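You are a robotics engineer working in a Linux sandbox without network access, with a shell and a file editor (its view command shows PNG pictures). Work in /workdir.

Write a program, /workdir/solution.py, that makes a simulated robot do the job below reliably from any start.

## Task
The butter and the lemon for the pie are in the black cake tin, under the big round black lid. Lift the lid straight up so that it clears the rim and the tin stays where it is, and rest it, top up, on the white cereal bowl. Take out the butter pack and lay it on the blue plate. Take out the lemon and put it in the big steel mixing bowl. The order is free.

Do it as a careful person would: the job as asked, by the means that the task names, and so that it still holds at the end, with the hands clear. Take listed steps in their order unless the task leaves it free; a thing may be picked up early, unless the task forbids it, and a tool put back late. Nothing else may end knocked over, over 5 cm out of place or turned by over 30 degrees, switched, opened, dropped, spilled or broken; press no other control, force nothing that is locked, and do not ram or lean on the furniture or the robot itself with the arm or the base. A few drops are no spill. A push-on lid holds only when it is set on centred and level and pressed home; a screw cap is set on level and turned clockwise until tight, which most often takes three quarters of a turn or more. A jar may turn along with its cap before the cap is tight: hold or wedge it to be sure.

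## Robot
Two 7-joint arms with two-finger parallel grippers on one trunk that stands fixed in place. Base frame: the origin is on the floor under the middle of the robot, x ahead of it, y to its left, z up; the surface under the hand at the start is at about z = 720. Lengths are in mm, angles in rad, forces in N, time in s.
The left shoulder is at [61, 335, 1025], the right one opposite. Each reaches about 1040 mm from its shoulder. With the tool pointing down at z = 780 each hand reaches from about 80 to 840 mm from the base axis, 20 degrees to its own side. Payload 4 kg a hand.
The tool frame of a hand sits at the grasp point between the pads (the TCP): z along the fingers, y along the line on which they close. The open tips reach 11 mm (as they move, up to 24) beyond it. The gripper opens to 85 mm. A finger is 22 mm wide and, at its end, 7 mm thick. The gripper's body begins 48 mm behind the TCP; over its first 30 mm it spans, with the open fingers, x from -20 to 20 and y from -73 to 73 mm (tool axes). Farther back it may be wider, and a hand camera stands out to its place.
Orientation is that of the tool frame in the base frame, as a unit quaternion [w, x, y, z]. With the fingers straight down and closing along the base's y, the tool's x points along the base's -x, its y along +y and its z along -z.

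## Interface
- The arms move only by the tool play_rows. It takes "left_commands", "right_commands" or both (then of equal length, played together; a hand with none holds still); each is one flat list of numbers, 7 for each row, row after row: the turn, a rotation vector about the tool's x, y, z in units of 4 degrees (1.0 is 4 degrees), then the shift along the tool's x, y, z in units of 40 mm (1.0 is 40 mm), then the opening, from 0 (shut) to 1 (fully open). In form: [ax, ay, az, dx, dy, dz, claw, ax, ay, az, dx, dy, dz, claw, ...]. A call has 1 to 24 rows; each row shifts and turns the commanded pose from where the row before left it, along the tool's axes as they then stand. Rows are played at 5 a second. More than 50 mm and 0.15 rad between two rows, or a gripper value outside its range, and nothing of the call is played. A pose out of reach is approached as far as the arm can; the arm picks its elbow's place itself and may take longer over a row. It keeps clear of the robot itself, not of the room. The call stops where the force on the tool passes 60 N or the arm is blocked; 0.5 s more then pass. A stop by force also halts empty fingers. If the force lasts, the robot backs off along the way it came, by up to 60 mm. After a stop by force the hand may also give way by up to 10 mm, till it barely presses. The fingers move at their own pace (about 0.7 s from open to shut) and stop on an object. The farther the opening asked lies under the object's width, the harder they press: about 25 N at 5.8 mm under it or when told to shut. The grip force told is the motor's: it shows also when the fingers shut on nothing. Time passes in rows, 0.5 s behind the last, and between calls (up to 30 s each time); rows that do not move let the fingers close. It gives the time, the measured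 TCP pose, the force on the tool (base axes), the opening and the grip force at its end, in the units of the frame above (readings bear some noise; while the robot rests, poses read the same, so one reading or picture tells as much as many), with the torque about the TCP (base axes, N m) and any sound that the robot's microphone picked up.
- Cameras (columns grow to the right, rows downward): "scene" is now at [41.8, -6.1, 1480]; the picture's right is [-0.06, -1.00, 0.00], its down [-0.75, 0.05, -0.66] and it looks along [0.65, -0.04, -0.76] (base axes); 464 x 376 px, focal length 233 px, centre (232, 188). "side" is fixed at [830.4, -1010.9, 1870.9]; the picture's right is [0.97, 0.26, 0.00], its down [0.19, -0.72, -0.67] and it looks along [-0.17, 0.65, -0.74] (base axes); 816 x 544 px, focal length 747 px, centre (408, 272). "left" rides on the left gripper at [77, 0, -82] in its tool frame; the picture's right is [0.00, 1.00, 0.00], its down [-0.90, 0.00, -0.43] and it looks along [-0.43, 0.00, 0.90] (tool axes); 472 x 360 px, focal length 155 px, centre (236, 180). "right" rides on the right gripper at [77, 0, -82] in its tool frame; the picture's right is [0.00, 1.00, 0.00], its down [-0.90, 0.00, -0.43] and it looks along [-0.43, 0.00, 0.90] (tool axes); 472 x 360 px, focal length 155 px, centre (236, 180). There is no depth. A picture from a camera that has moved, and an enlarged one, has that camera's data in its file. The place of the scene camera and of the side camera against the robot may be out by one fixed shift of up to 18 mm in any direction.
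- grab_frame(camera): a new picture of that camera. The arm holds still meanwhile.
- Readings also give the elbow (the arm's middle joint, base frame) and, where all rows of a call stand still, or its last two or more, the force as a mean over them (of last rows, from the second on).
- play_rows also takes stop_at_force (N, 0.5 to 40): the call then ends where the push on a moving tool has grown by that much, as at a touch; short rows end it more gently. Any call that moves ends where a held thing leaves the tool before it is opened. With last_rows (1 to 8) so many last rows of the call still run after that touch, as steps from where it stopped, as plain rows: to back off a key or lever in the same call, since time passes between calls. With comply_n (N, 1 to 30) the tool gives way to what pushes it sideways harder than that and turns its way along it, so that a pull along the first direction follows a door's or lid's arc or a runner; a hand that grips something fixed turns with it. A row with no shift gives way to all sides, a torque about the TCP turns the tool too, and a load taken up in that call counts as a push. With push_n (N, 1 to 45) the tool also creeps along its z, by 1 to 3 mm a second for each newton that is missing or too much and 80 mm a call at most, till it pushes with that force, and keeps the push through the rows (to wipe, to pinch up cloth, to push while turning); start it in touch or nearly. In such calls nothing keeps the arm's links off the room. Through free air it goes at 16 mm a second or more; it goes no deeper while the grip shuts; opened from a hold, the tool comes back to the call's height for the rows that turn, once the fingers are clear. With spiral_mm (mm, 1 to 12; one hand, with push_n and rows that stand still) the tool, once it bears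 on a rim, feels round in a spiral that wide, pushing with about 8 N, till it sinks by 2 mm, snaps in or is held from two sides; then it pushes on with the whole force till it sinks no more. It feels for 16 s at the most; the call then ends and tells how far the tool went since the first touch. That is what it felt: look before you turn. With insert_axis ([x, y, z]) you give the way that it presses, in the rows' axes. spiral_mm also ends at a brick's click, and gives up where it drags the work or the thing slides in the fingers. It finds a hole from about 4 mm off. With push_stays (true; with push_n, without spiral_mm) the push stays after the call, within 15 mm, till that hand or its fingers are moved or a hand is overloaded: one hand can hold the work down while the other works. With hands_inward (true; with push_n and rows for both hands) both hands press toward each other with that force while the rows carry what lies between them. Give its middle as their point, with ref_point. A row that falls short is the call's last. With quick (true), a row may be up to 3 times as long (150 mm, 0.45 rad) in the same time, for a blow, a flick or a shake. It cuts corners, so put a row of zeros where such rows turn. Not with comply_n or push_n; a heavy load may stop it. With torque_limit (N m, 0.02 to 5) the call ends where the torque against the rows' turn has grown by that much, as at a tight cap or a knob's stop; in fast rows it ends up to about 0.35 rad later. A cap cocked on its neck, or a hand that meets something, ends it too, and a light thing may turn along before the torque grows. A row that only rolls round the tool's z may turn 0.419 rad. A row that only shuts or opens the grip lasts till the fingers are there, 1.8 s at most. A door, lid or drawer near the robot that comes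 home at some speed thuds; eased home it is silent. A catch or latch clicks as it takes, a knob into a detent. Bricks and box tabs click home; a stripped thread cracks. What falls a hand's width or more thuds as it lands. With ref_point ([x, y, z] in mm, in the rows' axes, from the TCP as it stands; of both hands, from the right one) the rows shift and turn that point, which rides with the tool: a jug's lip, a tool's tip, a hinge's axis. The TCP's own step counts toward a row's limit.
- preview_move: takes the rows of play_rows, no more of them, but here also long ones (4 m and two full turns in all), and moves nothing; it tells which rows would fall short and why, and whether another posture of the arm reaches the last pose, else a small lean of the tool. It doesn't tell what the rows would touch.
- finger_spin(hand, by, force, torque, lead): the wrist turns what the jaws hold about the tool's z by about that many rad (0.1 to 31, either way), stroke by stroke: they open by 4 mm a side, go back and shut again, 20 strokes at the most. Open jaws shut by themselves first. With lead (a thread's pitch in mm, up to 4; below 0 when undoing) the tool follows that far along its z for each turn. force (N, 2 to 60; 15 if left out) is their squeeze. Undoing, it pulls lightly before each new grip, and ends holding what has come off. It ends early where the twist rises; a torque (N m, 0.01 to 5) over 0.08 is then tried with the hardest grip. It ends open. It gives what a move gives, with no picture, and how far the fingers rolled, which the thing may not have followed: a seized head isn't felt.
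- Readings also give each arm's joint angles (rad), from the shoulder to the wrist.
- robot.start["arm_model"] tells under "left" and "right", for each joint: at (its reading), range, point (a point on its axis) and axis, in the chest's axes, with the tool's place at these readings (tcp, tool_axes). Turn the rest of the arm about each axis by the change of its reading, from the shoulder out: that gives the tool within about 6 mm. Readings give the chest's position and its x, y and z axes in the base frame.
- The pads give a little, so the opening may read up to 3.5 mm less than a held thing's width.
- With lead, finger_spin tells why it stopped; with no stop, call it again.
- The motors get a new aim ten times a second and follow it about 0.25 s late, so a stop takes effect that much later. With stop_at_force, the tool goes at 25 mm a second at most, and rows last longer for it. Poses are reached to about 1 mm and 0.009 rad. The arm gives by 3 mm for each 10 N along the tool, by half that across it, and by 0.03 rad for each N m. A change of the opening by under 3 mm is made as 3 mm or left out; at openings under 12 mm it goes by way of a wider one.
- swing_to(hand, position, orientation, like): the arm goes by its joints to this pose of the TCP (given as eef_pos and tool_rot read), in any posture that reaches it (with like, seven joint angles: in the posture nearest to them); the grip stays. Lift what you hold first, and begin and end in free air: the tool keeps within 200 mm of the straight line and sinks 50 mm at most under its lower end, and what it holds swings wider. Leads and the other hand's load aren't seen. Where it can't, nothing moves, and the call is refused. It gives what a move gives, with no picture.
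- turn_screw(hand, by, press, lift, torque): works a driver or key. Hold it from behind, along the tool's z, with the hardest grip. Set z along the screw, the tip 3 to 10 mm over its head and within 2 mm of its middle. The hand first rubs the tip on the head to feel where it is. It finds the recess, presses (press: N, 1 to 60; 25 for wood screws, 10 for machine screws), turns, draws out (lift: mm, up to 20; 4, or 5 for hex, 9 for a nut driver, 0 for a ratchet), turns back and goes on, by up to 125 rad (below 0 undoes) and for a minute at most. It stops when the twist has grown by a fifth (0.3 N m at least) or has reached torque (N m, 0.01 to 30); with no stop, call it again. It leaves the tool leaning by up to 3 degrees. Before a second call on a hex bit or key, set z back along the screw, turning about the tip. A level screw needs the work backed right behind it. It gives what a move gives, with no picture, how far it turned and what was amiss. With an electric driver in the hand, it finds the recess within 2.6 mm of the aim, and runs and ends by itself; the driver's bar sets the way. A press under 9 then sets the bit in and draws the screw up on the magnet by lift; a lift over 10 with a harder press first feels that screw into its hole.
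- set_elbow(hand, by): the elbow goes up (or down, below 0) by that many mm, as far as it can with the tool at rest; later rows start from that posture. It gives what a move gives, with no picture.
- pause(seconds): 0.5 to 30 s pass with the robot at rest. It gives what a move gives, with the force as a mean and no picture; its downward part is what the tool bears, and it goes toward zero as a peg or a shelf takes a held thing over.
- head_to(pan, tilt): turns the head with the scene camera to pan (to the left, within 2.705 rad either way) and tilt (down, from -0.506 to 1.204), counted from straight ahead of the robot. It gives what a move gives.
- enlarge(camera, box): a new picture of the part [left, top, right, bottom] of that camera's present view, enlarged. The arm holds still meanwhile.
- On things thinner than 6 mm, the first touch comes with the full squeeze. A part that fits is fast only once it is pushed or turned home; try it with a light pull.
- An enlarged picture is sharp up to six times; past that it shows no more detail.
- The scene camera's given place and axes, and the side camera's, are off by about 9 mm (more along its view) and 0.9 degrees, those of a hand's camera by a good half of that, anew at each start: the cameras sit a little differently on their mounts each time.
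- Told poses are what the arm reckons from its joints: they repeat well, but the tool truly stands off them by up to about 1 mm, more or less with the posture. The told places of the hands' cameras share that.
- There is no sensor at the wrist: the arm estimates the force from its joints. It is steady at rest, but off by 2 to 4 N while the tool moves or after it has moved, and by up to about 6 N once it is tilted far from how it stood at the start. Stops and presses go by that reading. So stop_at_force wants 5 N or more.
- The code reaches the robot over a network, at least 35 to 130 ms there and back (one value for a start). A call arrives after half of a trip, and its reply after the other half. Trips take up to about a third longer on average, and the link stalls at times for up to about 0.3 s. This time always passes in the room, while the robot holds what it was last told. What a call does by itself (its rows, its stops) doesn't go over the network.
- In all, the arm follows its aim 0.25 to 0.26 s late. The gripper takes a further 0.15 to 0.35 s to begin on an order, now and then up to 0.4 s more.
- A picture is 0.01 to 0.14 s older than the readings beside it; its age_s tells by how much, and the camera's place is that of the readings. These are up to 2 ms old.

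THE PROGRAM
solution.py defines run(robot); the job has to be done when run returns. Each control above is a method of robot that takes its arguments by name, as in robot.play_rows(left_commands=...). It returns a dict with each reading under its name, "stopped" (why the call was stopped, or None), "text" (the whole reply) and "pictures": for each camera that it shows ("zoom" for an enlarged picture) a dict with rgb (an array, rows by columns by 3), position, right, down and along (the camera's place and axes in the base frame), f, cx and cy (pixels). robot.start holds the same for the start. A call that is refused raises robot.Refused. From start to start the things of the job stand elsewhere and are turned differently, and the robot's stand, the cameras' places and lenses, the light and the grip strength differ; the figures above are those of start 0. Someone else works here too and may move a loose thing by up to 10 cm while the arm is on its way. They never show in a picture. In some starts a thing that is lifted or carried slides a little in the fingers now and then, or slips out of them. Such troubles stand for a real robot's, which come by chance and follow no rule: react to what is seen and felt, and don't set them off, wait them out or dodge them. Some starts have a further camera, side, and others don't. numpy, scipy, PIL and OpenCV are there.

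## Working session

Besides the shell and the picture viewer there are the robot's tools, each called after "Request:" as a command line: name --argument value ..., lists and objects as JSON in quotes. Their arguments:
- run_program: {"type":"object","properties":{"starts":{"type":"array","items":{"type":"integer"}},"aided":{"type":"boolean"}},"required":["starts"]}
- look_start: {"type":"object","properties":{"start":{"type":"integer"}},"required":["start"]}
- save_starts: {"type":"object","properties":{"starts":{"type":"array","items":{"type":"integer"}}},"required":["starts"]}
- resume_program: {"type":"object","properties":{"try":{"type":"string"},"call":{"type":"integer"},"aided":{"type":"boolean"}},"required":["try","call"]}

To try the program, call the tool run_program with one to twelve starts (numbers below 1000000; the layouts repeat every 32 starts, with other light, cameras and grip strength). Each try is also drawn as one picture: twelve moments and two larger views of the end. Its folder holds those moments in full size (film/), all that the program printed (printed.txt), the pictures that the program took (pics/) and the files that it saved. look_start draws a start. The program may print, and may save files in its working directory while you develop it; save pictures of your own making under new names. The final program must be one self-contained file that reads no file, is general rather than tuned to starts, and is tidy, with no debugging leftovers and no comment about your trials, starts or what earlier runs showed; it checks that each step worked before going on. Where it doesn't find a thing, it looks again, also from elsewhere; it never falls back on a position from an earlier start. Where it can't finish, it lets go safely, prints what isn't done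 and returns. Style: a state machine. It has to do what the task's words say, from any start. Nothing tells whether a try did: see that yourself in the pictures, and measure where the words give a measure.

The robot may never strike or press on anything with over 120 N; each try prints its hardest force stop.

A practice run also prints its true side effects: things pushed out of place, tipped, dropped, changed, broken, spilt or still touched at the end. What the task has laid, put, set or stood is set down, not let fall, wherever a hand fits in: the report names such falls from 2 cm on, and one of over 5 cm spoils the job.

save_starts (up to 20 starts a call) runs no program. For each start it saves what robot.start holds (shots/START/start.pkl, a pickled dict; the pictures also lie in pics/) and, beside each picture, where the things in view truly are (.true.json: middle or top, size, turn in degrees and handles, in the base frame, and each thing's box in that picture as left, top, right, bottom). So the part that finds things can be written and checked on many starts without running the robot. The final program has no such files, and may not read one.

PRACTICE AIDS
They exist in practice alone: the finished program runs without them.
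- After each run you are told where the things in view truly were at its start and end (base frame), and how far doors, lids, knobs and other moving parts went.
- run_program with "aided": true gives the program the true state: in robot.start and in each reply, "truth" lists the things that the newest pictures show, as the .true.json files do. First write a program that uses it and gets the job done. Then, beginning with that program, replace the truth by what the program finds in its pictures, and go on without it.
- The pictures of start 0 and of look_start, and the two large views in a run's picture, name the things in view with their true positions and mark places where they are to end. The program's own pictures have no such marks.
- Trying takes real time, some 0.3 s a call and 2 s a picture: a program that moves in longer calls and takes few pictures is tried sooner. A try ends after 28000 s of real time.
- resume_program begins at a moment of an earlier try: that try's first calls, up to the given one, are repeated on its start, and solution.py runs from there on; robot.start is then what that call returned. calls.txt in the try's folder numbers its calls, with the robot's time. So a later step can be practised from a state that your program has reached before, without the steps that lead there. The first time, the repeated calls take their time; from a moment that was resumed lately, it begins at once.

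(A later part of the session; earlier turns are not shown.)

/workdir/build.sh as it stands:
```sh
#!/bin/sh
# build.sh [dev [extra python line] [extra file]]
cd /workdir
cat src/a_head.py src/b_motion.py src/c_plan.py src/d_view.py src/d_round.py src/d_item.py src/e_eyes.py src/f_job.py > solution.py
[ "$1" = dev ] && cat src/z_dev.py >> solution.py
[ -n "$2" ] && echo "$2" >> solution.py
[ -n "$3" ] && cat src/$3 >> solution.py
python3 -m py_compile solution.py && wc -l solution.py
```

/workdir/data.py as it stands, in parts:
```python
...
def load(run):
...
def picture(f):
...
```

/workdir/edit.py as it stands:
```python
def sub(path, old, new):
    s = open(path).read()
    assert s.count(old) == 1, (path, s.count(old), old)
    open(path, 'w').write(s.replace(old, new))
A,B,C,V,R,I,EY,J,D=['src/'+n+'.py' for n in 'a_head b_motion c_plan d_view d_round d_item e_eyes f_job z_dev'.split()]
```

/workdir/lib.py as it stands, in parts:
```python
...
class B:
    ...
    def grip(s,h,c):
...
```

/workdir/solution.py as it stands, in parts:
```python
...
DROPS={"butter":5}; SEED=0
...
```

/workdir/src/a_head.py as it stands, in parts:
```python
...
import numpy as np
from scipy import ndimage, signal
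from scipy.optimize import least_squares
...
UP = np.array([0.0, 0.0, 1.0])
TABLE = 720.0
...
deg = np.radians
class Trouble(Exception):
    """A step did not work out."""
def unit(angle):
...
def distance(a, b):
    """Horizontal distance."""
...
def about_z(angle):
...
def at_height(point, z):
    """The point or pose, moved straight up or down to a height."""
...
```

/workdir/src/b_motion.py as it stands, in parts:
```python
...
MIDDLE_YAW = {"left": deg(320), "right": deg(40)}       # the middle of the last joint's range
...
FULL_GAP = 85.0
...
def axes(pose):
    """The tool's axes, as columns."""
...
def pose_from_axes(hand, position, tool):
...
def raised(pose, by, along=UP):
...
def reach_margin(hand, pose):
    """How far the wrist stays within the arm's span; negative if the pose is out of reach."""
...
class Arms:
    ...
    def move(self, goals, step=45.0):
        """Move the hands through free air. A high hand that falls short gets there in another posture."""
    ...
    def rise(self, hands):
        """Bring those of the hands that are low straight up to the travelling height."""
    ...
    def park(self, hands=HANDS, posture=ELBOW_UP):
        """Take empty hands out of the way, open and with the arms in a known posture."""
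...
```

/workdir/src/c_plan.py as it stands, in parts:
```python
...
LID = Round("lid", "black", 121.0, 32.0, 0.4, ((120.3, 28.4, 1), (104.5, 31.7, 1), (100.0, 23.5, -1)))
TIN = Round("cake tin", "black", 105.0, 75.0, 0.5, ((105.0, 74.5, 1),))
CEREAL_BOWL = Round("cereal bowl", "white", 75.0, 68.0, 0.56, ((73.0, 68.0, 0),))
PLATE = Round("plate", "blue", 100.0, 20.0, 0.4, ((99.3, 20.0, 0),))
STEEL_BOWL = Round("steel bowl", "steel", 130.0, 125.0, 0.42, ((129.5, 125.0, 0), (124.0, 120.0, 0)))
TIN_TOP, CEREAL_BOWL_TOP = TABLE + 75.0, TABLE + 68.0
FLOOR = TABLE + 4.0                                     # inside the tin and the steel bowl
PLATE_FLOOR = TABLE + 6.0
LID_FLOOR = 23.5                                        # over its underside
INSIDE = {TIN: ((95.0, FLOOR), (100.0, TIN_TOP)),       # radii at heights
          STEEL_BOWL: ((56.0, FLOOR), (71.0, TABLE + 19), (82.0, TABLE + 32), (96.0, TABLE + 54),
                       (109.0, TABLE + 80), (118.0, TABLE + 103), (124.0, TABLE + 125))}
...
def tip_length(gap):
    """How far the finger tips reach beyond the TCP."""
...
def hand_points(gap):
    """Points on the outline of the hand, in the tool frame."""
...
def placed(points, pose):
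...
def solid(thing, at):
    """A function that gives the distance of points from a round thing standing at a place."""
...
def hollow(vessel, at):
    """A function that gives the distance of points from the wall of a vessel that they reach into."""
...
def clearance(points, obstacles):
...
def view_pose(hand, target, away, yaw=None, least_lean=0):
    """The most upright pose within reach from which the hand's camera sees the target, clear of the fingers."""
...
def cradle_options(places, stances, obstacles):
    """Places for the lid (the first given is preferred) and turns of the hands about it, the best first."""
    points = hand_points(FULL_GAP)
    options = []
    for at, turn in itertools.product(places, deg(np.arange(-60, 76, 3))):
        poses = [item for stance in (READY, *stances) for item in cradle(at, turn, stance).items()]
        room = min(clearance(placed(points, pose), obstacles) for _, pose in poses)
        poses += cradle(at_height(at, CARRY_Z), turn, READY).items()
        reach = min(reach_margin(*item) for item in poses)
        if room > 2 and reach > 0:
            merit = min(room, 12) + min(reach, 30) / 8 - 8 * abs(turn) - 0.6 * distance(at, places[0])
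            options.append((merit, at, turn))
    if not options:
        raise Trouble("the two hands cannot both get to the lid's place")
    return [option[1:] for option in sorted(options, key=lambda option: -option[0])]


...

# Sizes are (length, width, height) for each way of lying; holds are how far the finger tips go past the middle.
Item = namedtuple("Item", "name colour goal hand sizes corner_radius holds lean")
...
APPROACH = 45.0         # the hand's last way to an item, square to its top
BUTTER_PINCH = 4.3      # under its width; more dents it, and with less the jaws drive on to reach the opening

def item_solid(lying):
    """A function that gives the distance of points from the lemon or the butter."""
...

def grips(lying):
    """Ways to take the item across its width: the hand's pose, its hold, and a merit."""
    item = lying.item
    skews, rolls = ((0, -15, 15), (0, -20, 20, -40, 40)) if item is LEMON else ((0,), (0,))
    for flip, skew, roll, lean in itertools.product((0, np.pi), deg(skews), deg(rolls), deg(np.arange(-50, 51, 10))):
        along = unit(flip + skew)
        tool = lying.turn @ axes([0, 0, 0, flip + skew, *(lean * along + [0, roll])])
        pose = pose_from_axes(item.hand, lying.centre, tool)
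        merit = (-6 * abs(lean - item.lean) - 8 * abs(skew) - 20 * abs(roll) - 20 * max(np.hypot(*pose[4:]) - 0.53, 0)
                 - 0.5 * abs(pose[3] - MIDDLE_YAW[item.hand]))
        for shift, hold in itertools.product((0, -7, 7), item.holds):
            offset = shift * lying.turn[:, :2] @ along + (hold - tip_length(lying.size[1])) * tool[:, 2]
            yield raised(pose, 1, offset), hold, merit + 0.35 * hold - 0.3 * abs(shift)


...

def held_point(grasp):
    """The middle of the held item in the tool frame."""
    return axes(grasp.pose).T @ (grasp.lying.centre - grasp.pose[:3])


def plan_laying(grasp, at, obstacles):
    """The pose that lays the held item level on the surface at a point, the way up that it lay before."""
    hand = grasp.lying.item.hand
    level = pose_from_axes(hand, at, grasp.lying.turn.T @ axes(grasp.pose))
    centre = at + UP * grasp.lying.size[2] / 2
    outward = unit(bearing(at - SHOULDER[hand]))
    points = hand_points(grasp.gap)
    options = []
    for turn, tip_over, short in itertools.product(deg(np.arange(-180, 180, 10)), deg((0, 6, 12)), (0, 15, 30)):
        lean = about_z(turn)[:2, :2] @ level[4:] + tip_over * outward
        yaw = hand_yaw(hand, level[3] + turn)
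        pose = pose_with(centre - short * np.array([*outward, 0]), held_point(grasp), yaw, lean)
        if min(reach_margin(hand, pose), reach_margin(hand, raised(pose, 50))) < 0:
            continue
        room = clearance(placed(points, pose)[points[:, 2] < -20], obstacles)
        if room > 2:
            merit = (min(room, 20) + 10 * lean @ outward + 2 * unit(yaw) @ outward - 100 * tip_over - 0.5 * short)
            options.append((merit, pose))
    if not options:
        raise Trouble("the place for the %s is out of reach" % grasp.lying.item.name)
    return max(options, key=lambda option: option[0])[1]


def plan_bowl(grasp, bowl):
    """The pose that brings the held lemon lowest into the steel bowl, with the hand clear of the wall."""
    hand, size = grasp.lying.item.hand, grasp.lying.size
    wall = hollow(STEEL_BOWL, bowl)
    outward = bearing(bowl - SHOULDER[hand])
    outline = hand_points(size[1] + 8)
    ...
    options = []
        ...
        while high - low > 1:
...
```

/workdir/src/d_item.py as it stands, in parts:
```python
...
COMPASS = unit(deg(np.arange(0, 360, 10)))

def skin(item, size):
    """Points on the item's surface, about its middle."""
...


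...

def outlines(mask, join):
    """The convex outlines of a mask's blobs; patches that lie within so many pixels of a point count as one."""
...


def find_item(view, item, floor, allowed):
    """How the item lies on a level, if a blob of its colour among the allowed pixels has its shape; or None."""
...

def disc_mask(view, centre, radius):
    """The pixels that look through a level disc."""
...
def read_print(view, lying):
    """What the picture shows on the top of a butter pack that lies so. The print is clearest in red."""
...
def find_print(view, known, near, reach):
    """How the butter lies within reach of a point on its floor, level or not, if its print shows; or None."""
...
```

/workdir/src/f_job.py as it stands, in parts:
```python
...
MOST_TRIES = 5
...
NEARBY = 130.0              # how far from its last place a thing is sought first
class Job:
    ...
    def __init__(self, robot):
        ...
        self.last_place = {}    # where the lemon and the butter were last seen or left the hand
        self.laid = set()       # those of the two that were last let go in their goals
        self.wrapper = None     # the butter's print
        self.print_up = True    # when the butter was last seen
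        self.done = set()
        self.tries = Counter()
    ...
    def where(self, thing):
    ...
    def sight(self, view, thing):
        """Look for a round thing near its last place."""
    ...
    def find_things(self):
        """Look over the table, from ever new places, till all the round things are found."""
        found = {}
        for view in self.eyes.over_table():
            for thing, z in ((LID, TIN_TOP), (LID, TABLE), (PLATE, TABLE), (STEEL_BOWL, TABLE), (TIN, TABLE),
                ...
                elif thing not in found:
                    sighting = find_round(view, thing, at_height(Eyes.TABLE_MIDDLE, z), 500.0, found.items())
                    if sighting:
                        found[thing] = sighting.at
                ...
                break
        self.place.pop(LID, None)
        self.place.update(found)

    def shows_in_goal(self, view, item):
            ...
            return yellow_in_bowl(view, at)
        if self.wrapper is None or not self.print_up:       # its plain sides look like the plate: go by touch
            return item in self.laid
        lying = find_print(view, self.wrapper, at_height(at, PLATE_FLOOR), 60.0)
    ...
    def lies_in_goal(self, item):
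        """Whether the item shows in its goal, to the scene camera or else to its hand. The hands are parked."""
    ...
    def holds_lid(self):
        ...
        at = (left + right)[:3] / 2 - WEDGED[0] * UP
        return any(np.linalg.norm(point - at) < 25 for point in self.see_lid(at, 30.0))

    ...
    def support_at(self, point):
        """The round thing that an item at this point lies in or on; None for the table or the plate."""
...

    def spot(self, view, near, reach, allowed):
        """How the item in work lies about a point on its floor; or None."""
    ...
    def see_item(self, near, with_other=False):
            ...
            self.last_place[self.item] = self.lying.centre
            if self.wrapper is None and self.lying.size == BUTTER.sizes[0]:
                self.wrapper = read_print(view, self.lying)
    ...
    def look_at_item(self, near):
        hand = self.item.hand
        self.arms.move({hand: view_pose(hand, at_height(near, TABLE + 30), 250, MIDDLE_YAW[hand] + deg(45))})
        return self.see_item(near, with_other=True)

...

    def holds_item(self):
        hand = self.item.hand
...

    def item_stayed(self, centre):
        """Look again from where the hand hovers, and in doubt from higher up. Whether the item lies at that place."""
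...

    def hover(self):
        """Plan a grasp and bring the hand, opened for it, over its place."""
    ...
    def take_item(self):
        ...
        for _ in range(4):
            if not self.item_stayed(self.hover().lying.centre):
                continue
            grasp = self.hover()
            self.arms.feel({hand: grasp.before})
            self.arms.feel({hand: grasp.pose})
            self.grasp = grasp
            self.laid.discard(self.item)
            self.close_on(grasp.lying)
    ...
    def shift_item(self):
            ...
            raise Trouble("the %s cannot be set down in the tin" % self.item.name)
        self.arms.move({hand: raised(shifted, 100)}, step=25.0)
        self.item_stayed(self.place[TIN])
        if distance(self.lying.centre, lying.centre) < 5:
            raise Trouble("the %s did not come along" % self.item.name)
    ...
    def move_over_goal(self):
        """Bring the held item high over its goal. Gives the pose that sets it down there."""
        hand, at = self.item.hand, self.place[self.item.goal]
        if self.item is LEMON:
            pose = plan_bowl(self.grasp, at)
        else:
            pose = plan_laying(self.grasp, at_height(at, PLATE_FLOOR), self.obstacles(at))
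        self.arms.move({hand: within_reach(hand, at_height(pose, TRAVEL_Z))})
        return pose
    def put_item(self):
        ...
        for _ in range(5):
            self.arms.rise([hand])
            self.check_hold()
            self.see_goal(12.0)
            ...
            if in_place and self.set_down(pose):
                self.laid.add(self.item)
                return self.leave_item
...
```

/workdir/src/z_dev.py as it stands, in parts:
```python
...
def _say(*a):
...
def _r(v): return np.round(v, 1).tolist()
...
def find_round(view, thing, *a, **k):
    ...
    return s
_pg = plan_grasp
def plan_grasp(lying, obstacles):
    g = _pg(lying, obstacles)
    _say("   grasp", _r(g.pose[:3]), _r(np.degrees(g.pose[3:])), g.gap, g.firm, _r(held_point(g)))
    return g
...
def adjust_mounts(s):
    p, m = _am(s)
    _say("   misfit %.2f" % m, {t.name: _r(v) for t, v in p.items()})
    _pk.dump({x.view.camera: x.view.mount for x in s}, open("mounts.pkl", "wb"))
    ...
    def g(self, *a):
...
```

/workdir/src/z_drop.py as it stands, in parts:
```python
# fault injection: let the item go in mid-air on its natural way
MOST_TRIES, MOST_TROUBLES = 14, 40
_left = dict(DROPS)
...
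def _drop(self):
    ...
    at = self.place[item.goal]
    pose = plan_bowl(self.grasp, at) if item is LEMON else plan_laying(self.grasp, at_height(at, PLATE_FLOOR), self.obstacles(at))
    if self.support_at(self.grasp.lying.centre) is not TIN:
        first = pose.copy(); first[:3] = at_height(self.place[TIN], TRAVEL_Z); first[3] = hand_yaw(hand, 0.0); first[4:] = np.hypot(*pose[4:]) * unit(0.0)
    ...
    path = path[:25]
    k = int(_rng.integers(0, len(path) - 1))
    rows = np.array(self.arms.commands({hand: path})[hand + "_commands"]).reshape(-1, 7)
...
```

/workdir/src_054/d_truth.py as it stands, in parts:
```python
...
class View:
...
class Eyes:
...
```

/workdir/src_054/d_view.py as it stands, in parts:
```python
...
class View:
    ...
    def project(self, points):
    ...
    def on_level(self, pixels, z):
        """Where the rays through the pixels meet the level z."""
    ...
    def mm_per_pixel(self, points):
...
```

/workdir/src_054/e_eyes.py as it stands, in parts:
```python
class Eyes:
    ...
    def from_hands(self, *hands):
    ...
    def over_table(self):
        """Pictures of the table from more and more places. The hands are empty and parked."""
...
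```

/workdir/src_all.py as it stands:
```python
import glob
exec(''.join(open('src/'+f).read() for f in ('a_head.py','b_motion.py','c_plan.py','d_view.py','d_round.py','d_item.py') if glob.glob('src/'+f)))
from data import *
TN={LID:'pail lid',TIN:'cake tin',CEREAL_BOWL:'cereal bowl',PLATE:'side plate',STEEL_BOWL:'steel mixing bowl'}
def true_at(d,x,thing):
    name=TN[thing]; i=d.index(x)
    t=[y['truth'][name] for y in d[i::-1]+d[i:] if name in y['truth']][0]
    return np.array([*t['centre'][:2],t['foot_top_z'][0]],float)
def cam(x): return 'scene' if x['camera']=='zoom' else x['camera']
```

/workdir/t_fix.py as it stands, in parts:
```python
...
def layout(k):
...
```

View /workdir/v/m.png

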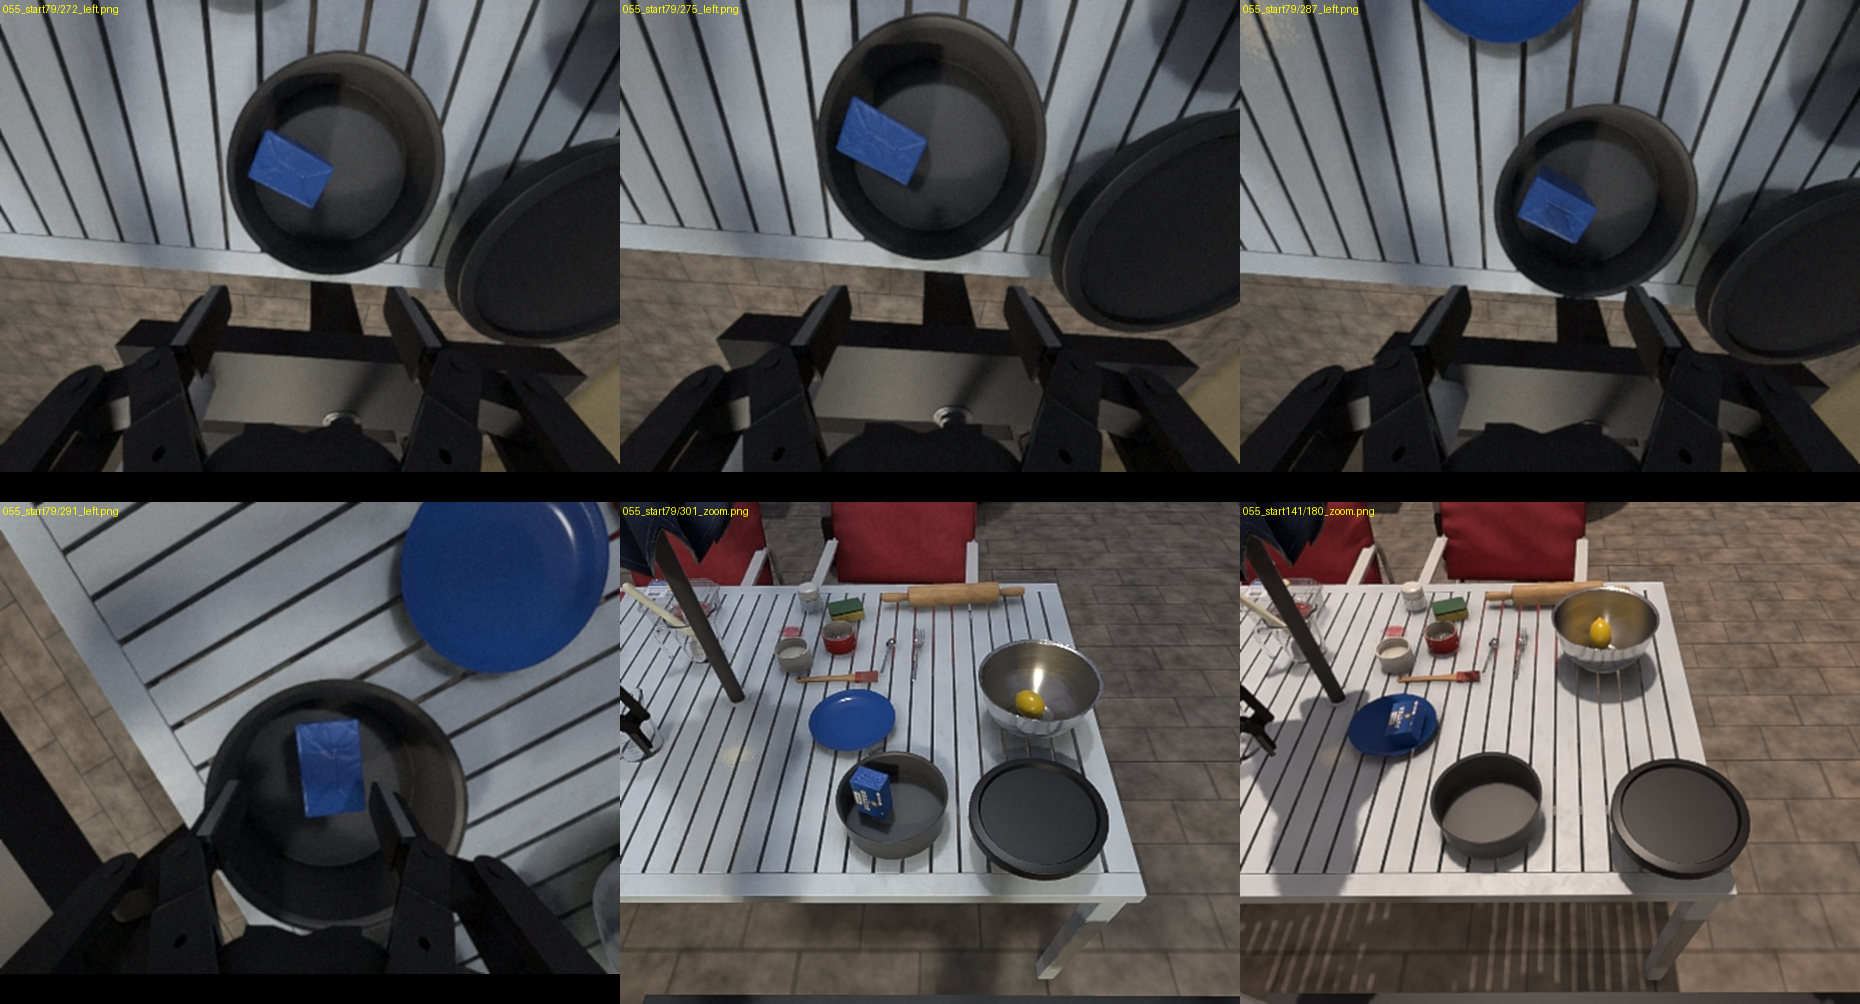

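```bash
cd /workdir && python3 - <<'EOF'
from edit import *
# ---- survey
sub(J, '''        found = {}
        for view in self.eyes.over_table():''', '''        self.place.pop(LID, None)
        found = {}
        for view in self.eyes.over_table():''')
sub(J, '''                    sighting = find_round(view, thing, at_height(Eyes.TABLE_MIDDLE, z), 500.0, found.items())
''', '''                    taken = found if thing is LID else {**self.place, **found}
                    others = [other for other in taken.items() if other[0] is not thing]
                    sighting = find_round(view, thing, at_height(Eyes.TABLE_MIDDLE, z), 500.0, others)
''')
sub(J, '''        self.place.pop(LID, None)
        self.place.update(found)''', '''        self.place.update(found)''')

# ---- planning
s = open(C).read()
a, b = s.index('# Sizes are (length, width, height)'), s.index('BUTTER_PINCH =')
s = s[:a] + '''# A size is (length, width, height). Depths are how far below the item's top the finger tips may go.
Item = namedtuple("Item", "name colour goal hand size corner_radius depths lean")
LEMON = Item("lemon", "yellow", STEEL_BOWL, "right", (86.0, 58.0, 57.0), 28.0, (42.5, 37.5, 32.5), 0.0)
BUTTER = Item("butter", "blue", PLATE, "left", (100.0, 62.0, 40.0), 2.0, (31.0, 25.0, 21.0, 17.0, 13.0, 10.0), deg(20))
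# The columns of a turn run along the size. A tumbled butter pack is one that shows no print from above.
Lying = namedtuple("Lying", "item centre turn size tumbled", defaults=[False])
Grasp = namedtuple("Grasp", "before pose gap firm lying")
FIRM_DEPTH = 25.0
APPROACH = 45.0         # the hand's last way to an item, with the fingers astride it
''' + s[b:]
a, b = s.index('def grips('), s.index('def held_point(')
s = s[:a] + '''def ways_up(lying):
    """The item with its axes renamed, for each way that it could be set down; the flattest come first."""
    ways = []
    for order, sign in itertools.product(itertools.permutations(range(3)), (1, -1)):
        size = tuple(lying.size[k] for k in order)
        across, up = lying.turn[:, order[1]], sign * lying.turn[:, order[2]]
        if size[1] < FULL_GAP and abs(across[2]) < 0.8 and up[2] > -0.2:
            ways.append(lying._replace(turn=np.column_stack([np.cross(across, up), across, up]), size=size))
    return sorted(ways, key=lambda way: (way.size[2], -way.turn[2, 2]))


def grips(lying):
    """Ways to take the item across its width, so that it can be set down level: a merit, a pose and a depth."""
    item, (length, width, height) = lying.item, lying.size
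    skews, rolls = ((0, -15, 15), (0, -20, 20, -40, 40)) if item is LEMON else ((0,), (0,))
    upper_part = lying.turn[2, 0] * length / 4
    for flip, skew, roll, lean in itertools.product((0, np.pi), deg(skews), deg(rolls), deg(np.arange(-40, 61, 10))):
        tool = lying.turn @ axes([0, 0, 0, flip + skew, *(lean * unit(flip + skew) + [0, roll])])
        pose = pose_from_axes(item.hand, lying.centre, tool)
        merit = -(6 * abs(lean - item.lean) + 8 * abs(skew) + 20 * abs(roll) + 0.5 * abs(pose[3] - MIDDLE_YAW[item.hand])
                  + 20 * max(np.hypot(*pose[4:]) - deg(30), 0))
        for shift, depth in itertools.product((0, -7, 7), item.depths):
            offset = (upper_part + shift) * lying.turn[:, 0] + (depth - height / 2 - tip_length(width)) * tool[:, 2]
            yield merit + 0.35 * depth - 0.3 * abs(shift), raised(pose, 1, offset), depth


def plan_grasp(lying, obstacles):
    """The best grasp across the item's width that leaves the hand clear of the obstacles; or None."""
    hand, width = lying.item.hand, lying.size[1]
    closed = hand_points(width)
    opened = {gap: hand_points(gap) for gap in {min(width + extra, FULL_GAP) for extra in (9, 14, 22)}}
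    best, best_merit = None, -np.inf
    for merit, pose, depth in sorted(grips(lying), key=lambda grip: -grip[0]):
        if merit + 20 < best_merit:
            break
        across = axes(pose)[:, 1]
        before = raised(pose, APPROACH / np.hypot(*across[:2]), UP - across[2] * across)
        if min(reach_margin(hand, pose), reach_margin(hand, raised(before, 25))) < 0:
            continue
        closed_room = clearance(placed(closed, pose), obstacles)
        for gap, points in opened.items():
            room = min(closed_room, clearance(np.vstack([placed(points, pose), placed(points, before)]), obstacles))
            for_room = 4 * min(room, 2.5) + min(room, 6) + min(gap - width, 16) / 4       # 20 at the most
            if room > -1 and merit + for_room > best_merit:
                best, best_merit = Grasp(before, pose, gap, depth >= FIRM_DEPTH, lying), merit + for_room
    return best


''' + s[b:]
open(C, 'w').write(s)

# ---- finding
s = open(I).read()
a, b = s.index('def skin('), s.index('def outlines(')
s = s[:a] + '''def skin(item):
    """Points on the item's surface, about its middle."""
    if item is BUTTER:
        return np.array(list(itertools.product((-0.49, 0.49), repeat=3))) * item.size
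    around, along = (a.ravel() for a in np.meshgrid(deg(np.arange(0, 360, 15)), deg(np.arange(-90, 91, 10))))
    return np.column_stack([0.47 * np.sin(along), *(0.5 * np.cos(along) * unit(around))]) * item.size


def overhang(view, hull, points):
    """By how many pixels the points stand out beyond an outline, in each direction."""
    return (view.project(points) @ COMPASS).max(axis=-2) - (hull @ COMPASS).max(axis=0) - 0.5


def fit_item(view, item, hull, floor):
    """Fit the item, lying on a level, to a blob's outline. Gives the misfit in mm and how it lies."""
    z, points = floor + item.size[2] / 2, skin(item)
    flat = view.on_level(hull, z)[:, :2]

    def errors(v):
        return overhang(view, hull, np.array([v[0], v[1], z]) + points @ about_z(v[2]).T)

    guesses = [np.array([*(flat.min(axis=0) + flat.max(axis=0)) / 2, yaw]) for yaw in deg(np.arange(0, 180, 15))]
    guess = min(guesses, key=lambda v: np.abs(errors(v)).sum())
    x, y, yaw = least_squares(errors, guess, loss="soft_l1", f_scale=0.7, x_scale=[1, 1, 0.03]).x
    lying = Lying(item, np.array([x, y, z]), about_z(yaw), item.size)
    return np.abs(errors([x, y, yaw])).mean() * view.mm_per_pixel(lying.centre), lying


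def fit_tumbled(seen, floor):
    """Fit the butter, at any tilt but on its floor, to pairs of a view and an outline. Gives how it lies, or None."""
    corners = skin(BUTTER)

    def errors(v):
        points = v[:3] + Rotation.from_rotvec(v[3:] / 50).apply(corners)
        beyond = np.concatenate([overhang(view, hull, points) * view.mm_per_pixel(v[:3]) for view, hull in seen])
        # A part of the pack may be hidden, so it counts less if the model stands out.
        return np.append(np.where(beyond > 0, 2 * np.arcsinh(beyond / 2), beyond), points[:, 2].min() - floor)

    def upon_floor(turn):
        z = floor - turn.apply(corners)[:, 2].min()
        middles = [view.on_level(np.array([hull.min(axis=0), hull.max(axis=0)]), z) for view, hull in seen]
        return np.append(np.mean(middles, axis=(0, 1)), 50 * turn.as_rotvec())

    angles = itertools.product(range(0, 91, 30), range(0, 91, 15), range(0, 360, 20))
    guesses = sorted(map(upon_floor, Rotation.from_euler("xyz", list(angles), degrees=True)),
                     key=lambda v: np.square(errors(v)).sum())
    fit = min((least_squares(errors, guess, max_nfev=40) for guess in guesses[:12]), key=lambda fit: fit.cost)
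    lying = Lying(BUTTER, fit.x[:3], Rotation.from_rotvec(fit.x[3:] / 50).as_matrix(), BUTTER.size, tumbled=True)
    return lying if np.abs(fit.fun).mean() < 3.0 else None


''' + s[b:]
a, b = s.index('def find_item('), s.index('def disc_mask(')
s = s[:a] + '''def blobs(view, item, floor, allowed):
    """The outlines of those blobs among the allowed pixels that have the item's colour and about its size."""
    likeness = allowed * view.likeness(item.colour, cv2.GaussianBlur(view.rgb, (0, 0), 0.8))
    join = 15.0 * view.focal / (view.told_origin[2] - floor) if item is BUTTER else 1.0     # across its print
    for least in (0.5, 0.95):       # the stricter one leaves out reflections
        for hull in outlines(likeness > least, join):
            if 2000 < cv2.contourArea(view.on_level(hull, floor + 25)[:, :2].astype(np.float32)) < 20000:
                yield hull


def find_item(view, item, floor, allowed):
    """How the item lies flat on a level, if a blob has its shape; or None."""
    fits = [fit_item(view, item, hull, floor) for hull in blobs(view, item, floor, allowed)]
    misfit, lying = min(fits, key=lambda fit: fit[0], default=(np.inf, None))
    return lying if misfit < 6.0 else None


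''' + s[b:]
s = s.replace('BUTTER.sizes[0]', 'BUTTER.size')
open(I, 'w').write(s)

# ---- job
sub(J, '''        self.laid = set()       # those of the two that were last let go in their goals
''', '''        self.laid = {}          # the grasps of those that were last let go in their goals
''')
sub(J, '''        self.print_up = True    # when the butter was last seen
''', '')
sub(J, '''        if self.wrapper is None or not self.print_up:       # its plain sides look like the plate: go by touch
''', '''        if self.wrapper is None or item in self.laid and self.laid[item].lying.tumbled:
            # Its plain sides look like the plate, so the touch at setting it down has to do.
''')
s = open(J).read()
a, b = s.index('    def spot(self, view'), s.index('    def holds_item(self):')
s = s[:a] + '''    def floor_at(self, point):
        support = self.support_at(point)
        return self.place[LID][2] + LID_FLOOR if support is LID else FLOOR if support else TABLE

    def around(self, view, point, reach=NEARBY + 50):
        """The pixels that show the surroundings of a point, apart from the item's goal."""
        goal = self.item.goal
        return disc_mask(view, point, reach) & ~disc_mask(view, self.where(goal) + goal.height * UP, goal.radius + 5)

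    def view_from_above(self, point):
        hand = self.item.hand
        self.arms.move({hand: view_pose(hand, at_height(point, TABLE + 30), 250, MIDDLE_YAW[hand] + deg(45))})
        return self.eyes.from_hands(hand)[0]

    def see_item(self, view, near, with_other=False):
        """How the item lies near a point, going by its outline and, once that is known, the butter's print."""
        vessel = self.support_at(near) if self.support_at(near) in INSIDE else TIN
        sighting = self.sight(view, vessel)
        if sighting:
            self.place[vessel] = sighting.at
        near = at_height(near, self.floor_at(near))
        if self.support_at(near) is vessel:
            allowed = disc_mask(view, self.place[vessel] + vessel.height * UP, vessel.radius)
        else:
            allowed = self.around(view, near)
        if with_other:
            self.other = find_item(view, LEMON if self.item is BUTTER else BUTTER, near[2], allowed)
        lying = find_item(view, self.item, near[2], allowed)
        if self.item is LEMON:
            return lying
        if self.wrapper is None:
            self.wrapper = lying and read_print(view, lying)
            return lying
        by_print = find_print(view, self.wrapper, near, NEARBY)
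        flat_in_tin = lying and by_print and self.support_at(near) is TIN and norm(by_print.centre - lying.centre) < 9
        return lying if flat_in_tin else by_print       # the outline is more exact, where it applies

    def see_tumbled(self, view, near):
        """If the butter's blue shows near a point, look at it from all round. Gives how it lies, or None."""
        def largest_blob(view):
            return max(blobs(view, BUTTER, TABLE, self.around(view, at_height(near, TABLE))), key=cv2.contourArea,
                       default=None)

        hull = largest_blob(view)
        if hull is None:
            return None
        near = view.on_level(hull, TABLE + 50).mean(axis=0)
        views = [view] + [self.view_from_above(near[:2] + 60 * unit(angle)) for angle in deg((0, 120, 240))]
        seen = [(view, hull) for view, hull in zip(views, map(largest_blob, views)) if hull is not None]
        return fit_tumbled(seen, self.floor_at(near)) if len(seen) > 2 else None

    def look_at_item(self, near):
        """Note how the item lies near a point, as its hand sees it from above. True if it is there."""
        view = self.view_from_above(near)
        self.lying = self.see_item(view, near, with_other=True)
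        if not self.lying and self.item is BUTTER:
            self.lying = self.see_tumbled(view, near)
        if self.lying:
            self.last_place[self.item] = self.lying.centre
        return self.lying is not None

    def likely_places(self):
        """Where the item may be: at its last place, in the tin, in its goal, or where the table shows its like."""
        item = self.item
        if item in self.last_place:
            yield self.last_place[item]
        yield from (self.where(TIN), self.where(item.goal))
        self.arms.park()
        for view in self.eyes.over_table():
            for floor in (TABLE, CEREAL_BOWL_TOP + LID_FLOOR):
                middle = at_height(Eyes.TABLE_MIDDLE, floor)
                by_print = item is BUTTER and self.wrapper is not None and find_print(view, self.wrapper, middle, 450.0)
                lying = by_print or find_item(view, item, floor, self.around(view, middle, 560.0))
                if lying:
                    yield lying.centre
                    self.arms.park()

    def seek_item(self):
        """Find the item. One that fell into its goal is taken anew and set down, if that can be done."""
        if (self.item in self.laid or self.tries[self.item] == MOST_TRIES) and self.lies_in_goal(self.item):
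            return self.finish_item
        if not any(map(self.look_at_item, self.likely_places())):
            raise Trouble("the %s was not found" % self.item.name)
        return self.take_item

    def plan_setting_down(self, grasp):
        at = self.where(self.item.goal)
        if self.item is LEMON:
            return plan_bowl(grasp, at)
        return plan_laying(grasp, at_height(at, PLATE_FLOOR), self.obstacles(at))

    def plan_grasp(self):
        support = self.support_at(self.lying.centre)
        obstacles = [solid(thing, at) for thing, at in self.place.items() if thing is not support]
        if support:
            at = self.place[support]
            obstacles.append(hollow(support, at) if support in INSIDE else solid(LID, at - 8 * UP))
        if self.other:
            obstacles.append(item_solid(self.other))
        for lying in ways_up(self.lying) if self.lying.tumbled else [self.lying]:
            grasp = plan_grasp(lying, obstacles)
            if grasp and (not lying.tumbled or self.plan_setting_down(grasp) is not None):
                return grasp
        raise Trouble("the hand cannot get round the " + self.item.name)

''' + s[b:]
a, b = s.index('    def item_stayed(self, centre):'), s.index('    def hover(self):')
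s = s[:a] + '''    def item_stayed(self):
        """Look again from where the hand hovers, and in doubt from higher up. Whether the item lies as before."""
        hand, centre = self.item.hand, self.lying.centre
        self.lying = self.see_item(self.eyes.from_hands(hand)[0], centre)
        if not self.lying or distance(centre, self.lying.centre) > 8:
            self.arms.rise([hand])
            if not self.look_at_item(centre):
                raise Trouble("the %s is not where it was" % self.item.name)
        return distance(centre, self.lying.centre) <= 8

''' + s[b:]
open(J, 'w').write(s)
sub(J, '''            if not self.item_stayed(self.hover().lying.centre):
                continue
            grasp = self.hover()
''', '''            if not self.lying.tumbled:      # else it has just been seen from all round
                self.hover()
                if not self.item_stayed():
                    continue
            grasp = self.hover()
''')
sub(J, '''            self.laid.discard(self.item)''', '''            self.laid.pop(self.item, None)''')
sub(J, '''        self.arms.move({hand: raised(shifted, 100)}, step=25.0)
        self.item_stayed(self.place[TIN])
        if distance(self.lying.centre, lying.centre) < 5:''', '''        self.arms.rise([hand])
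        if not self.look_at_item(self.place[TIN]) or distance(self.lying.centre, lying.centre) < 5:''')
sub(J, '''        hand, at = self.item.hand, self.place[self.item.goal]
        if self.item is LEMON:
            pose = plan_bowl(self.grasp, at)
        else:
            pose = plan_laying(self.grasp, at_height(at, PLATE_FLOOR), self.obstacles(at))
''', '''        hand, pose = self.item.hand, self.plan_setting_down(self.grasp)
        if pose is None:
            raise Trouble("the %s is out of reach" % self.item.goal.name)
''')
sub(J, '''        hand = self.item.hand
        for _ in range(5):
            self.arms.rise([hand])''', '''        hand, grasp = self.item.hand, self.grasp
        for _ in range(5):
            self.arms.rise([hand])''')
sub(J, '''self.laid.add(self.item)''', '''self.laid[self.item] = grasp''')
sub(C, '''    if not options:
        raise Trouble("the place for the %s is out of reach" % grasp.lying.item.name)
    return max(options, key=lambda option: option[0])[1]''', '''    return max(options, key=lambda option: option[0])[1] if options else None''')
sub(C, '''    if not options:
        raise Trouble("the steel bowl is out of reach")
    return max(options, key=lambda option: option[0])[1]''', '''    return max(options, key=lambda option: option[0])[1] if options else None''')
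sub(C, '''    """The pose that lays the held item level on the surface at a point, the way up that it lay before."""''',
       '''    """The pose that lays the held item level on the surface at a point; or None."""''')
sub(C, '''with the hand clear of the wall."""''', '''with the hand clear of the wall; or None."""''')
sub(A, '''from scipy import ndimage, signal''', '''from numpy.linalg import norm
from scipy import ndimage, signal''')
import re
for f in (B, C, V, R, I, EY, J):
    t = open(f).read(); open(f, 'w').write(t.replace('np.linalg.norm(', 'norm('))

sub(D, '''    _say("   grasp", _r(g.pose[:3]), _r(np.degrees(g.pose[3:])), g.gap, g.firm, _r(held_point(g)))''',
 '''    _say("   grasp", lying.size, g and (_r(g.pose[:3]), _r(np.degrees(g.pose[3:])), g.gap, g.firm, _r(held_point(g))))''')
sub(D, '''_pg = plan_grasp''', '''_ft = fit_tumbled
def fit_tumbled(seen, floor):
    s = _ft(seen, floor)
    _say("   tumbled", len(seen), floor, s and (_r(s.centre), np.round(s.turn.T, 2).tolist()))
    return s
_pg = plan_grasp''')
sub(D, '''    _say("   misfit''', '''    _say("   misfit''')
EOF
cat > t_tum.py <<'EOF'
exec(open('t_fix.py').read().split("if __name__")[0])
import time
run='runs/055_start79'; m=pickle.load(open(run+'/mounts.pkl','rb')); P=layout(79)
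seen=[]
for n in (272,275,287,291):
    v=View('left',picture(run+'/pics/%d_left.png'%n),m['left'])
    al=disc_mask(v,np.array([516,141,720.]),180)&~disc_mask(v,P[PLATE]+20*UP,105)
    h=max(blobs(v,BUTTER,TABLE,al),key=cv2.contourArea,default=None)
    print(n,v.told_origin,h is not None)
    if h is not None: seen.append((v,h))
t=time.time(); ly=fit_tumbled(seen[:3],FLOOR); print(ly,time.time()-t)
obst=[hollow(TIN,P[TIN]),solid(PLATE,P[PLATE]),solid(LID,P[CEREAL_BOWL]+68*UP),solid(STEEL_BOWL,P[STEEL_BOWL])]
for w in ways_up(ly):
    t=time.time(); g=plan_grasp(w,obst)
    print(w.size,np.round(w.turn[:,2],2),g and (np.round(g.pose[:3]),np.round(np.degrees(g.pose[3:])),g.gap,g.firm),time.time()-t)
    if g:
        p=plan_laying(g,at_height(P[PLATE],PLATE_FLOOR),[solid(TIN,P[TIN])]+obst[2:]); print('    lay',p is not None and (np.round(p[:3]),np.round(np.degrees(p[3:]))))
EOF
python3 t_tum.py
```

```text
272 [ 540.   127.9 1000.4] True
275 [ 520.7  105.9 1000. ] True
287 [ 571.6  153.  1000.5] True
291 [516.6 172.9 954. ] True
Lying(item=Item(name='butter', colour='blue', goal=Round(name='plate', colour='blue', radius=100.0, height=20.0, least_score=0.4, edges=((99.3, 20.0, 0),)), hand='left', size=(100.0, 62.0, 40.0), corner_radius=2.0, depths=(31.0, 25.0, 21.0, 17.0, 13.0, 10.0), lean=np.float64(0.3490658503988659)), centre=array([516.2053978 , 141.54138227, 777.06131288]), turn=array([[-0.00193656, -0.38310433, -0.92370305],
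       [-0.02014721, -0.92350234,  0.38306333],
       [-0.99979515,  0.01935187, -0.00593006]]), size=(100.0, 62.0, 40.0), tumbled=True) 0.3229098320007324
(100.0, 62.0, 40.0) [ 0.92 -0.38  0.01] (array([520., 141., 809.]), array([337., -28.,  10.]), 84.0, True) 0.007469892501831055
    lay (array([723., 215., 750.]), array([350.,  59., -10.]))
(100.0, 62.0, 40.0) [-0.92  0.38 -0.01] None 0.07916522026062012
(100.0, 40.0, 62.0) [-0.38 -0.92  0.02] (array([512., 132., 822.]), array([248.,  11.,  27.]), 62.0, True) 0.007395267486572266
    lay (array([710., 217., 768.]), array([350.,  59., -10.]))
(100.0, 40.0, 62.0) [ 0.38  0.92 -0.02] (array([521., 153., 822.]), array([427., -12., -29.]), 62.0, True) 0.0071680545806884766
    lay (array([710., 217., 768.]), array([350.,  59., -10.]))
(62.0, 40.0, 100.0) [0.   0.02 1.  ] (array([522., 155., 816.]), array([247.,  -8., -20.]), 62.0, True) 0.007424592971801758
    lay (array([740., 211., 815.]), array([350.,  20.,  -3.]))
(40.0, 62.0, 100.0) [0.   0.02 1.  ] (array([504., 147., 812.]), array([338.,  18.,  -9.]), 76.0, True) 0.007318973541259766
    lay (array([741., 211., 811.]), array([350.,  20.,  -3.]))
```

```bash
cd /workdir && python3 - <<'EOF'
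from edit import *
sub(I, '''beyond), points[:, 2].min() - floor)''', '''beyond), 3 * (points[:, 2].min() - floor))''')
sub(J, '''self.obstacles(at))

    def plan_grasp''', '''self.obstacles(at) + [solid(PLATE, at)])

    def plan_grasp''')
Z='src/z_drop.py'
sub(Z, '''    pose = plan_bowl(self.grasp, at) if item is LEMON else plan_laying(self.grasp, at_height(at, PLATE_FLOOR), self.obstacles(at))
''', '''    pose = self.plan_setting_down(self.grasp)
''')
sub(Z, '''    if self.support_at(self.grasp.lying.centre) is not TIN:''', '''    if self.support_at(self.grasp.lying.centre) is not TIN or self.grasp.lying.tumbled:''')
sub(Z, '''_rng.integers(0, len(path) - 1))''', '''_rng.integers(ROWS[0], min(ROWS[1], len(path) - 1)))''')
sub(Z, '''MOST_TRIES, MOST_TROUBLES = 14, 40''', '''MOST_TRIES, MOST_TROUBLES = max(DROPS.values()) + 4, 40''')
EOF
python3 t_tum.py | tail -13 | cut -c1-50,330-; ./build.sh dev 'DROPS={"butter":4}; SEED=1; ROWS=(0,5)' z_drop.py
```

```text
       [-0.03245741, -0.919551  ,  0.39162797],
       [-0.9994723 ,  0.02936154, -0.01389291]]), 
(100.0, 62.0, 40.0) [ 0.92 -0.39  0.01] (array([52
    lay (array([723., 215., 750.]), array([350.,  
(100.0, 62.0, 40.0) [-0.92  0.39 -0.01] None 0.083
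(100.0, 40.0, 62.0) [-0.39 -0.92  0.03] (array([51
    lay (array([710., 217., 768.]), array([350.,  
(100.0, 40.0, 62.0) [ 0.39  0.92 -0.03] (array([52
    lay (array([710., 217., 768.]), array([350.,  
(62.0, 40.0, 100.0) [-0.    0.03  1.  ] (array([52
    lay (array([740., 211., 815.]), array([350.,  
(40.0, 62.0, 100.0) [-0.    0.03  1.  ] (array([51
    lay (array([748., 210., 813.]), array([350.,  
1583 solution.py
```

Request:
run_program --starts '[79,141,74,132]' --aided true

```text
start 79: the program ran to its end; ended at 495 s after 304 calls; force stops 0; side effects: butter was dropped, not set down; picture: runs/056_start79/film.png
truly, at the start (base frame, mm): pail lid middle [500.0, 100.0, 811.0], turned -90.0 degrees; cereal bowl middle [447.0, -161.0, 754.0], turned -117.0 degrees; side plate middle [754.0, 209.0, 730.0], turned 4.0 degrees; steel mixing bowl middle [765.0, -200.0, 782.0], turned -109.0 degrees; cake tin middle [500.0, 100.0, 757.0], turned -90.0 degrees
truly, at the end (base frame, mm): pail lid middle [448.0, -160.0, 804.0], turned -90.0 degrees; cereal bowl middle [447.0, -161.0, 754.0], turned -117.0 degrees; butter pack middle [756.0, 210.0, 746.0], turned 170.0 degrees; side plate middle [754.0, 209.0, 730.0], turned 4.0 degrees; lemon middle [779.0, -196.0, 752.0]; steel mixing bowl middle [765.0, -200.0, 782.0], turned -109.0 degrees
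put_item: injected drop
put_item: injected drop
put_item: injected drop
put_item: a hand did not get to its place: stopped in row 6 (left hand): the held thing left the tool; the commanded pose is now the measured one
put_item: injected drop
Done.

start 141: the program ran to its end; ended at 514 s after 326 calls; force stops 0; side effects: butter was dropped, not set down; picture: runs/056_start141/film.png
truly, at the start (base frame, mm): pail lid middle [500.0, 150.0, 811.0], turned -90.0 degrees; cereal bowl middle [445.0, -198.0, 754.0], turned 50.0 degrees; side plate middle [739.0, 395.0, 730.0], turned -19.0 degrees; steel mixing bowl middle [986.0, -96.0, 782.0], turned -31.0 degrees; cake tin middle [500.0, 150.0, 757.0], turned -90.0 degrees
truly, at the end (base frame, mm): pail lid middle [446.0, -199.0, 804.0], turned -90.0 degrees; cereal bowl middle [445.0, -198.0, 754.0], turned 50.0 degrees; butter pack middle [744.0, 402.0, 746.0], turned -170.0 degrees; side plate middle [745.0, 403.0, 730.0], turned -19.0 degrees; lemon middle [1032.0, -89.0, 756.0]; steel mixing bowl middle [987.0, -96.0, 782.0], turned -31.0 degrees; cake tin middle [500.0, 150.0, 757.0], turned -90.0 degrees
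put_item: injected drop
put_item: injected drop
put_item: injected drop
put_item: injected drop
put_item: a hand did not get to its place: stopped in row 6 (left hand): the arm was blocked (forearm on something outside); the commanded pose is now the measured one
Done.

start 74: the program ran to its end; ended at 458 s after 285 calls; force stops 0; side effects: butter was dropped, not set down; picture: runs/056_start74/film.png
truly, at the start (base frame, mm): pail lid middle [500.0, 100.0, 811.0], turned -90.0 degrees; cereal bowl middle [728.0, -134.0, 754.0], turned 171.0 degrees; side plate middle [709.0, 380.0, 730.0], turned 31.0 degrees; steel mixing bowl middle [991.0, -135.0, 782.0], turned 101.0 degrees; cake tin middle [500.0, 100.0, 757.0], turned -90.0 degrees
truly, at the end (base frame, mm): pail lid middle [730.0, -135.0, 804.0], turned -90.0 degrees; cereal bowl middle [728.0, -134.0, 754.0], turned 171.0 degrees; butter pack middle [712.0, 378.0, 757.0], turned 0.0 degrees; side plate middle [709.0, 380.0, 730.0], turned 31.0 degrees; lemon middle [1029.0, -120.0, 755.0]; steel mixing bowl middle [990.0, -135.0, 782.0], turned 101.0 degrees
put_item: injected drop
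put_item: injected drop
put_item: injected drop
put_item: injected drop
Done.

start 132: the program ran to its end; ended at 475 s after 294 calls; force stops 0; side effects: butter was dropped, not set down; picture: runs/056_start132/film.png
truly, at the start (base frame, mm): pail lid middle [500.0, 150.0, 811.0], turned -90.0 degrees; cereal bowl middle [438.0, -210.0, 754.0], turned 115.0 degrees; side plate middle [742.0, 411.0, 730.0], turned -10.0 degrees; steel mixing bowl middle [870.0, -132.0, 782.0], turned -110.0 degrees; cake tin middle [500.0, 150.0, 757.0], turned -90.0 degrees
truly, at the end (base frame, mm): pail lid middle [438.0, -210.0, 804.0], turned -90.0 degrees; cereal bowl middle [438.0, -210.0, 754.0], turned 115.0 degrees; butter pack middle [744.0, 411.0, 746.0], turned -170.0 degrees; side plate middle [744.0, 410.0, 730.0], turned -13.0 degrees; lemon middle [874.0, -133.0, 752.0]; steel mixing bowl middle [870.0, -132.0, 782.0], turned -110.0 degrees; cake tin middle [501.0, 152.0, 757.0], turned -91.0 degrees
put_item: injected drop
put_item: injected drop
put_item: injected drop
survey: it found no way there; nothing moved
survey: it found no way there; nothing moved
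survey: it found no way there; nothing moved
survey: it found no way there; nothing moved
survey: it found no way there; nothing moved
put_item: injected drop
Done.
```

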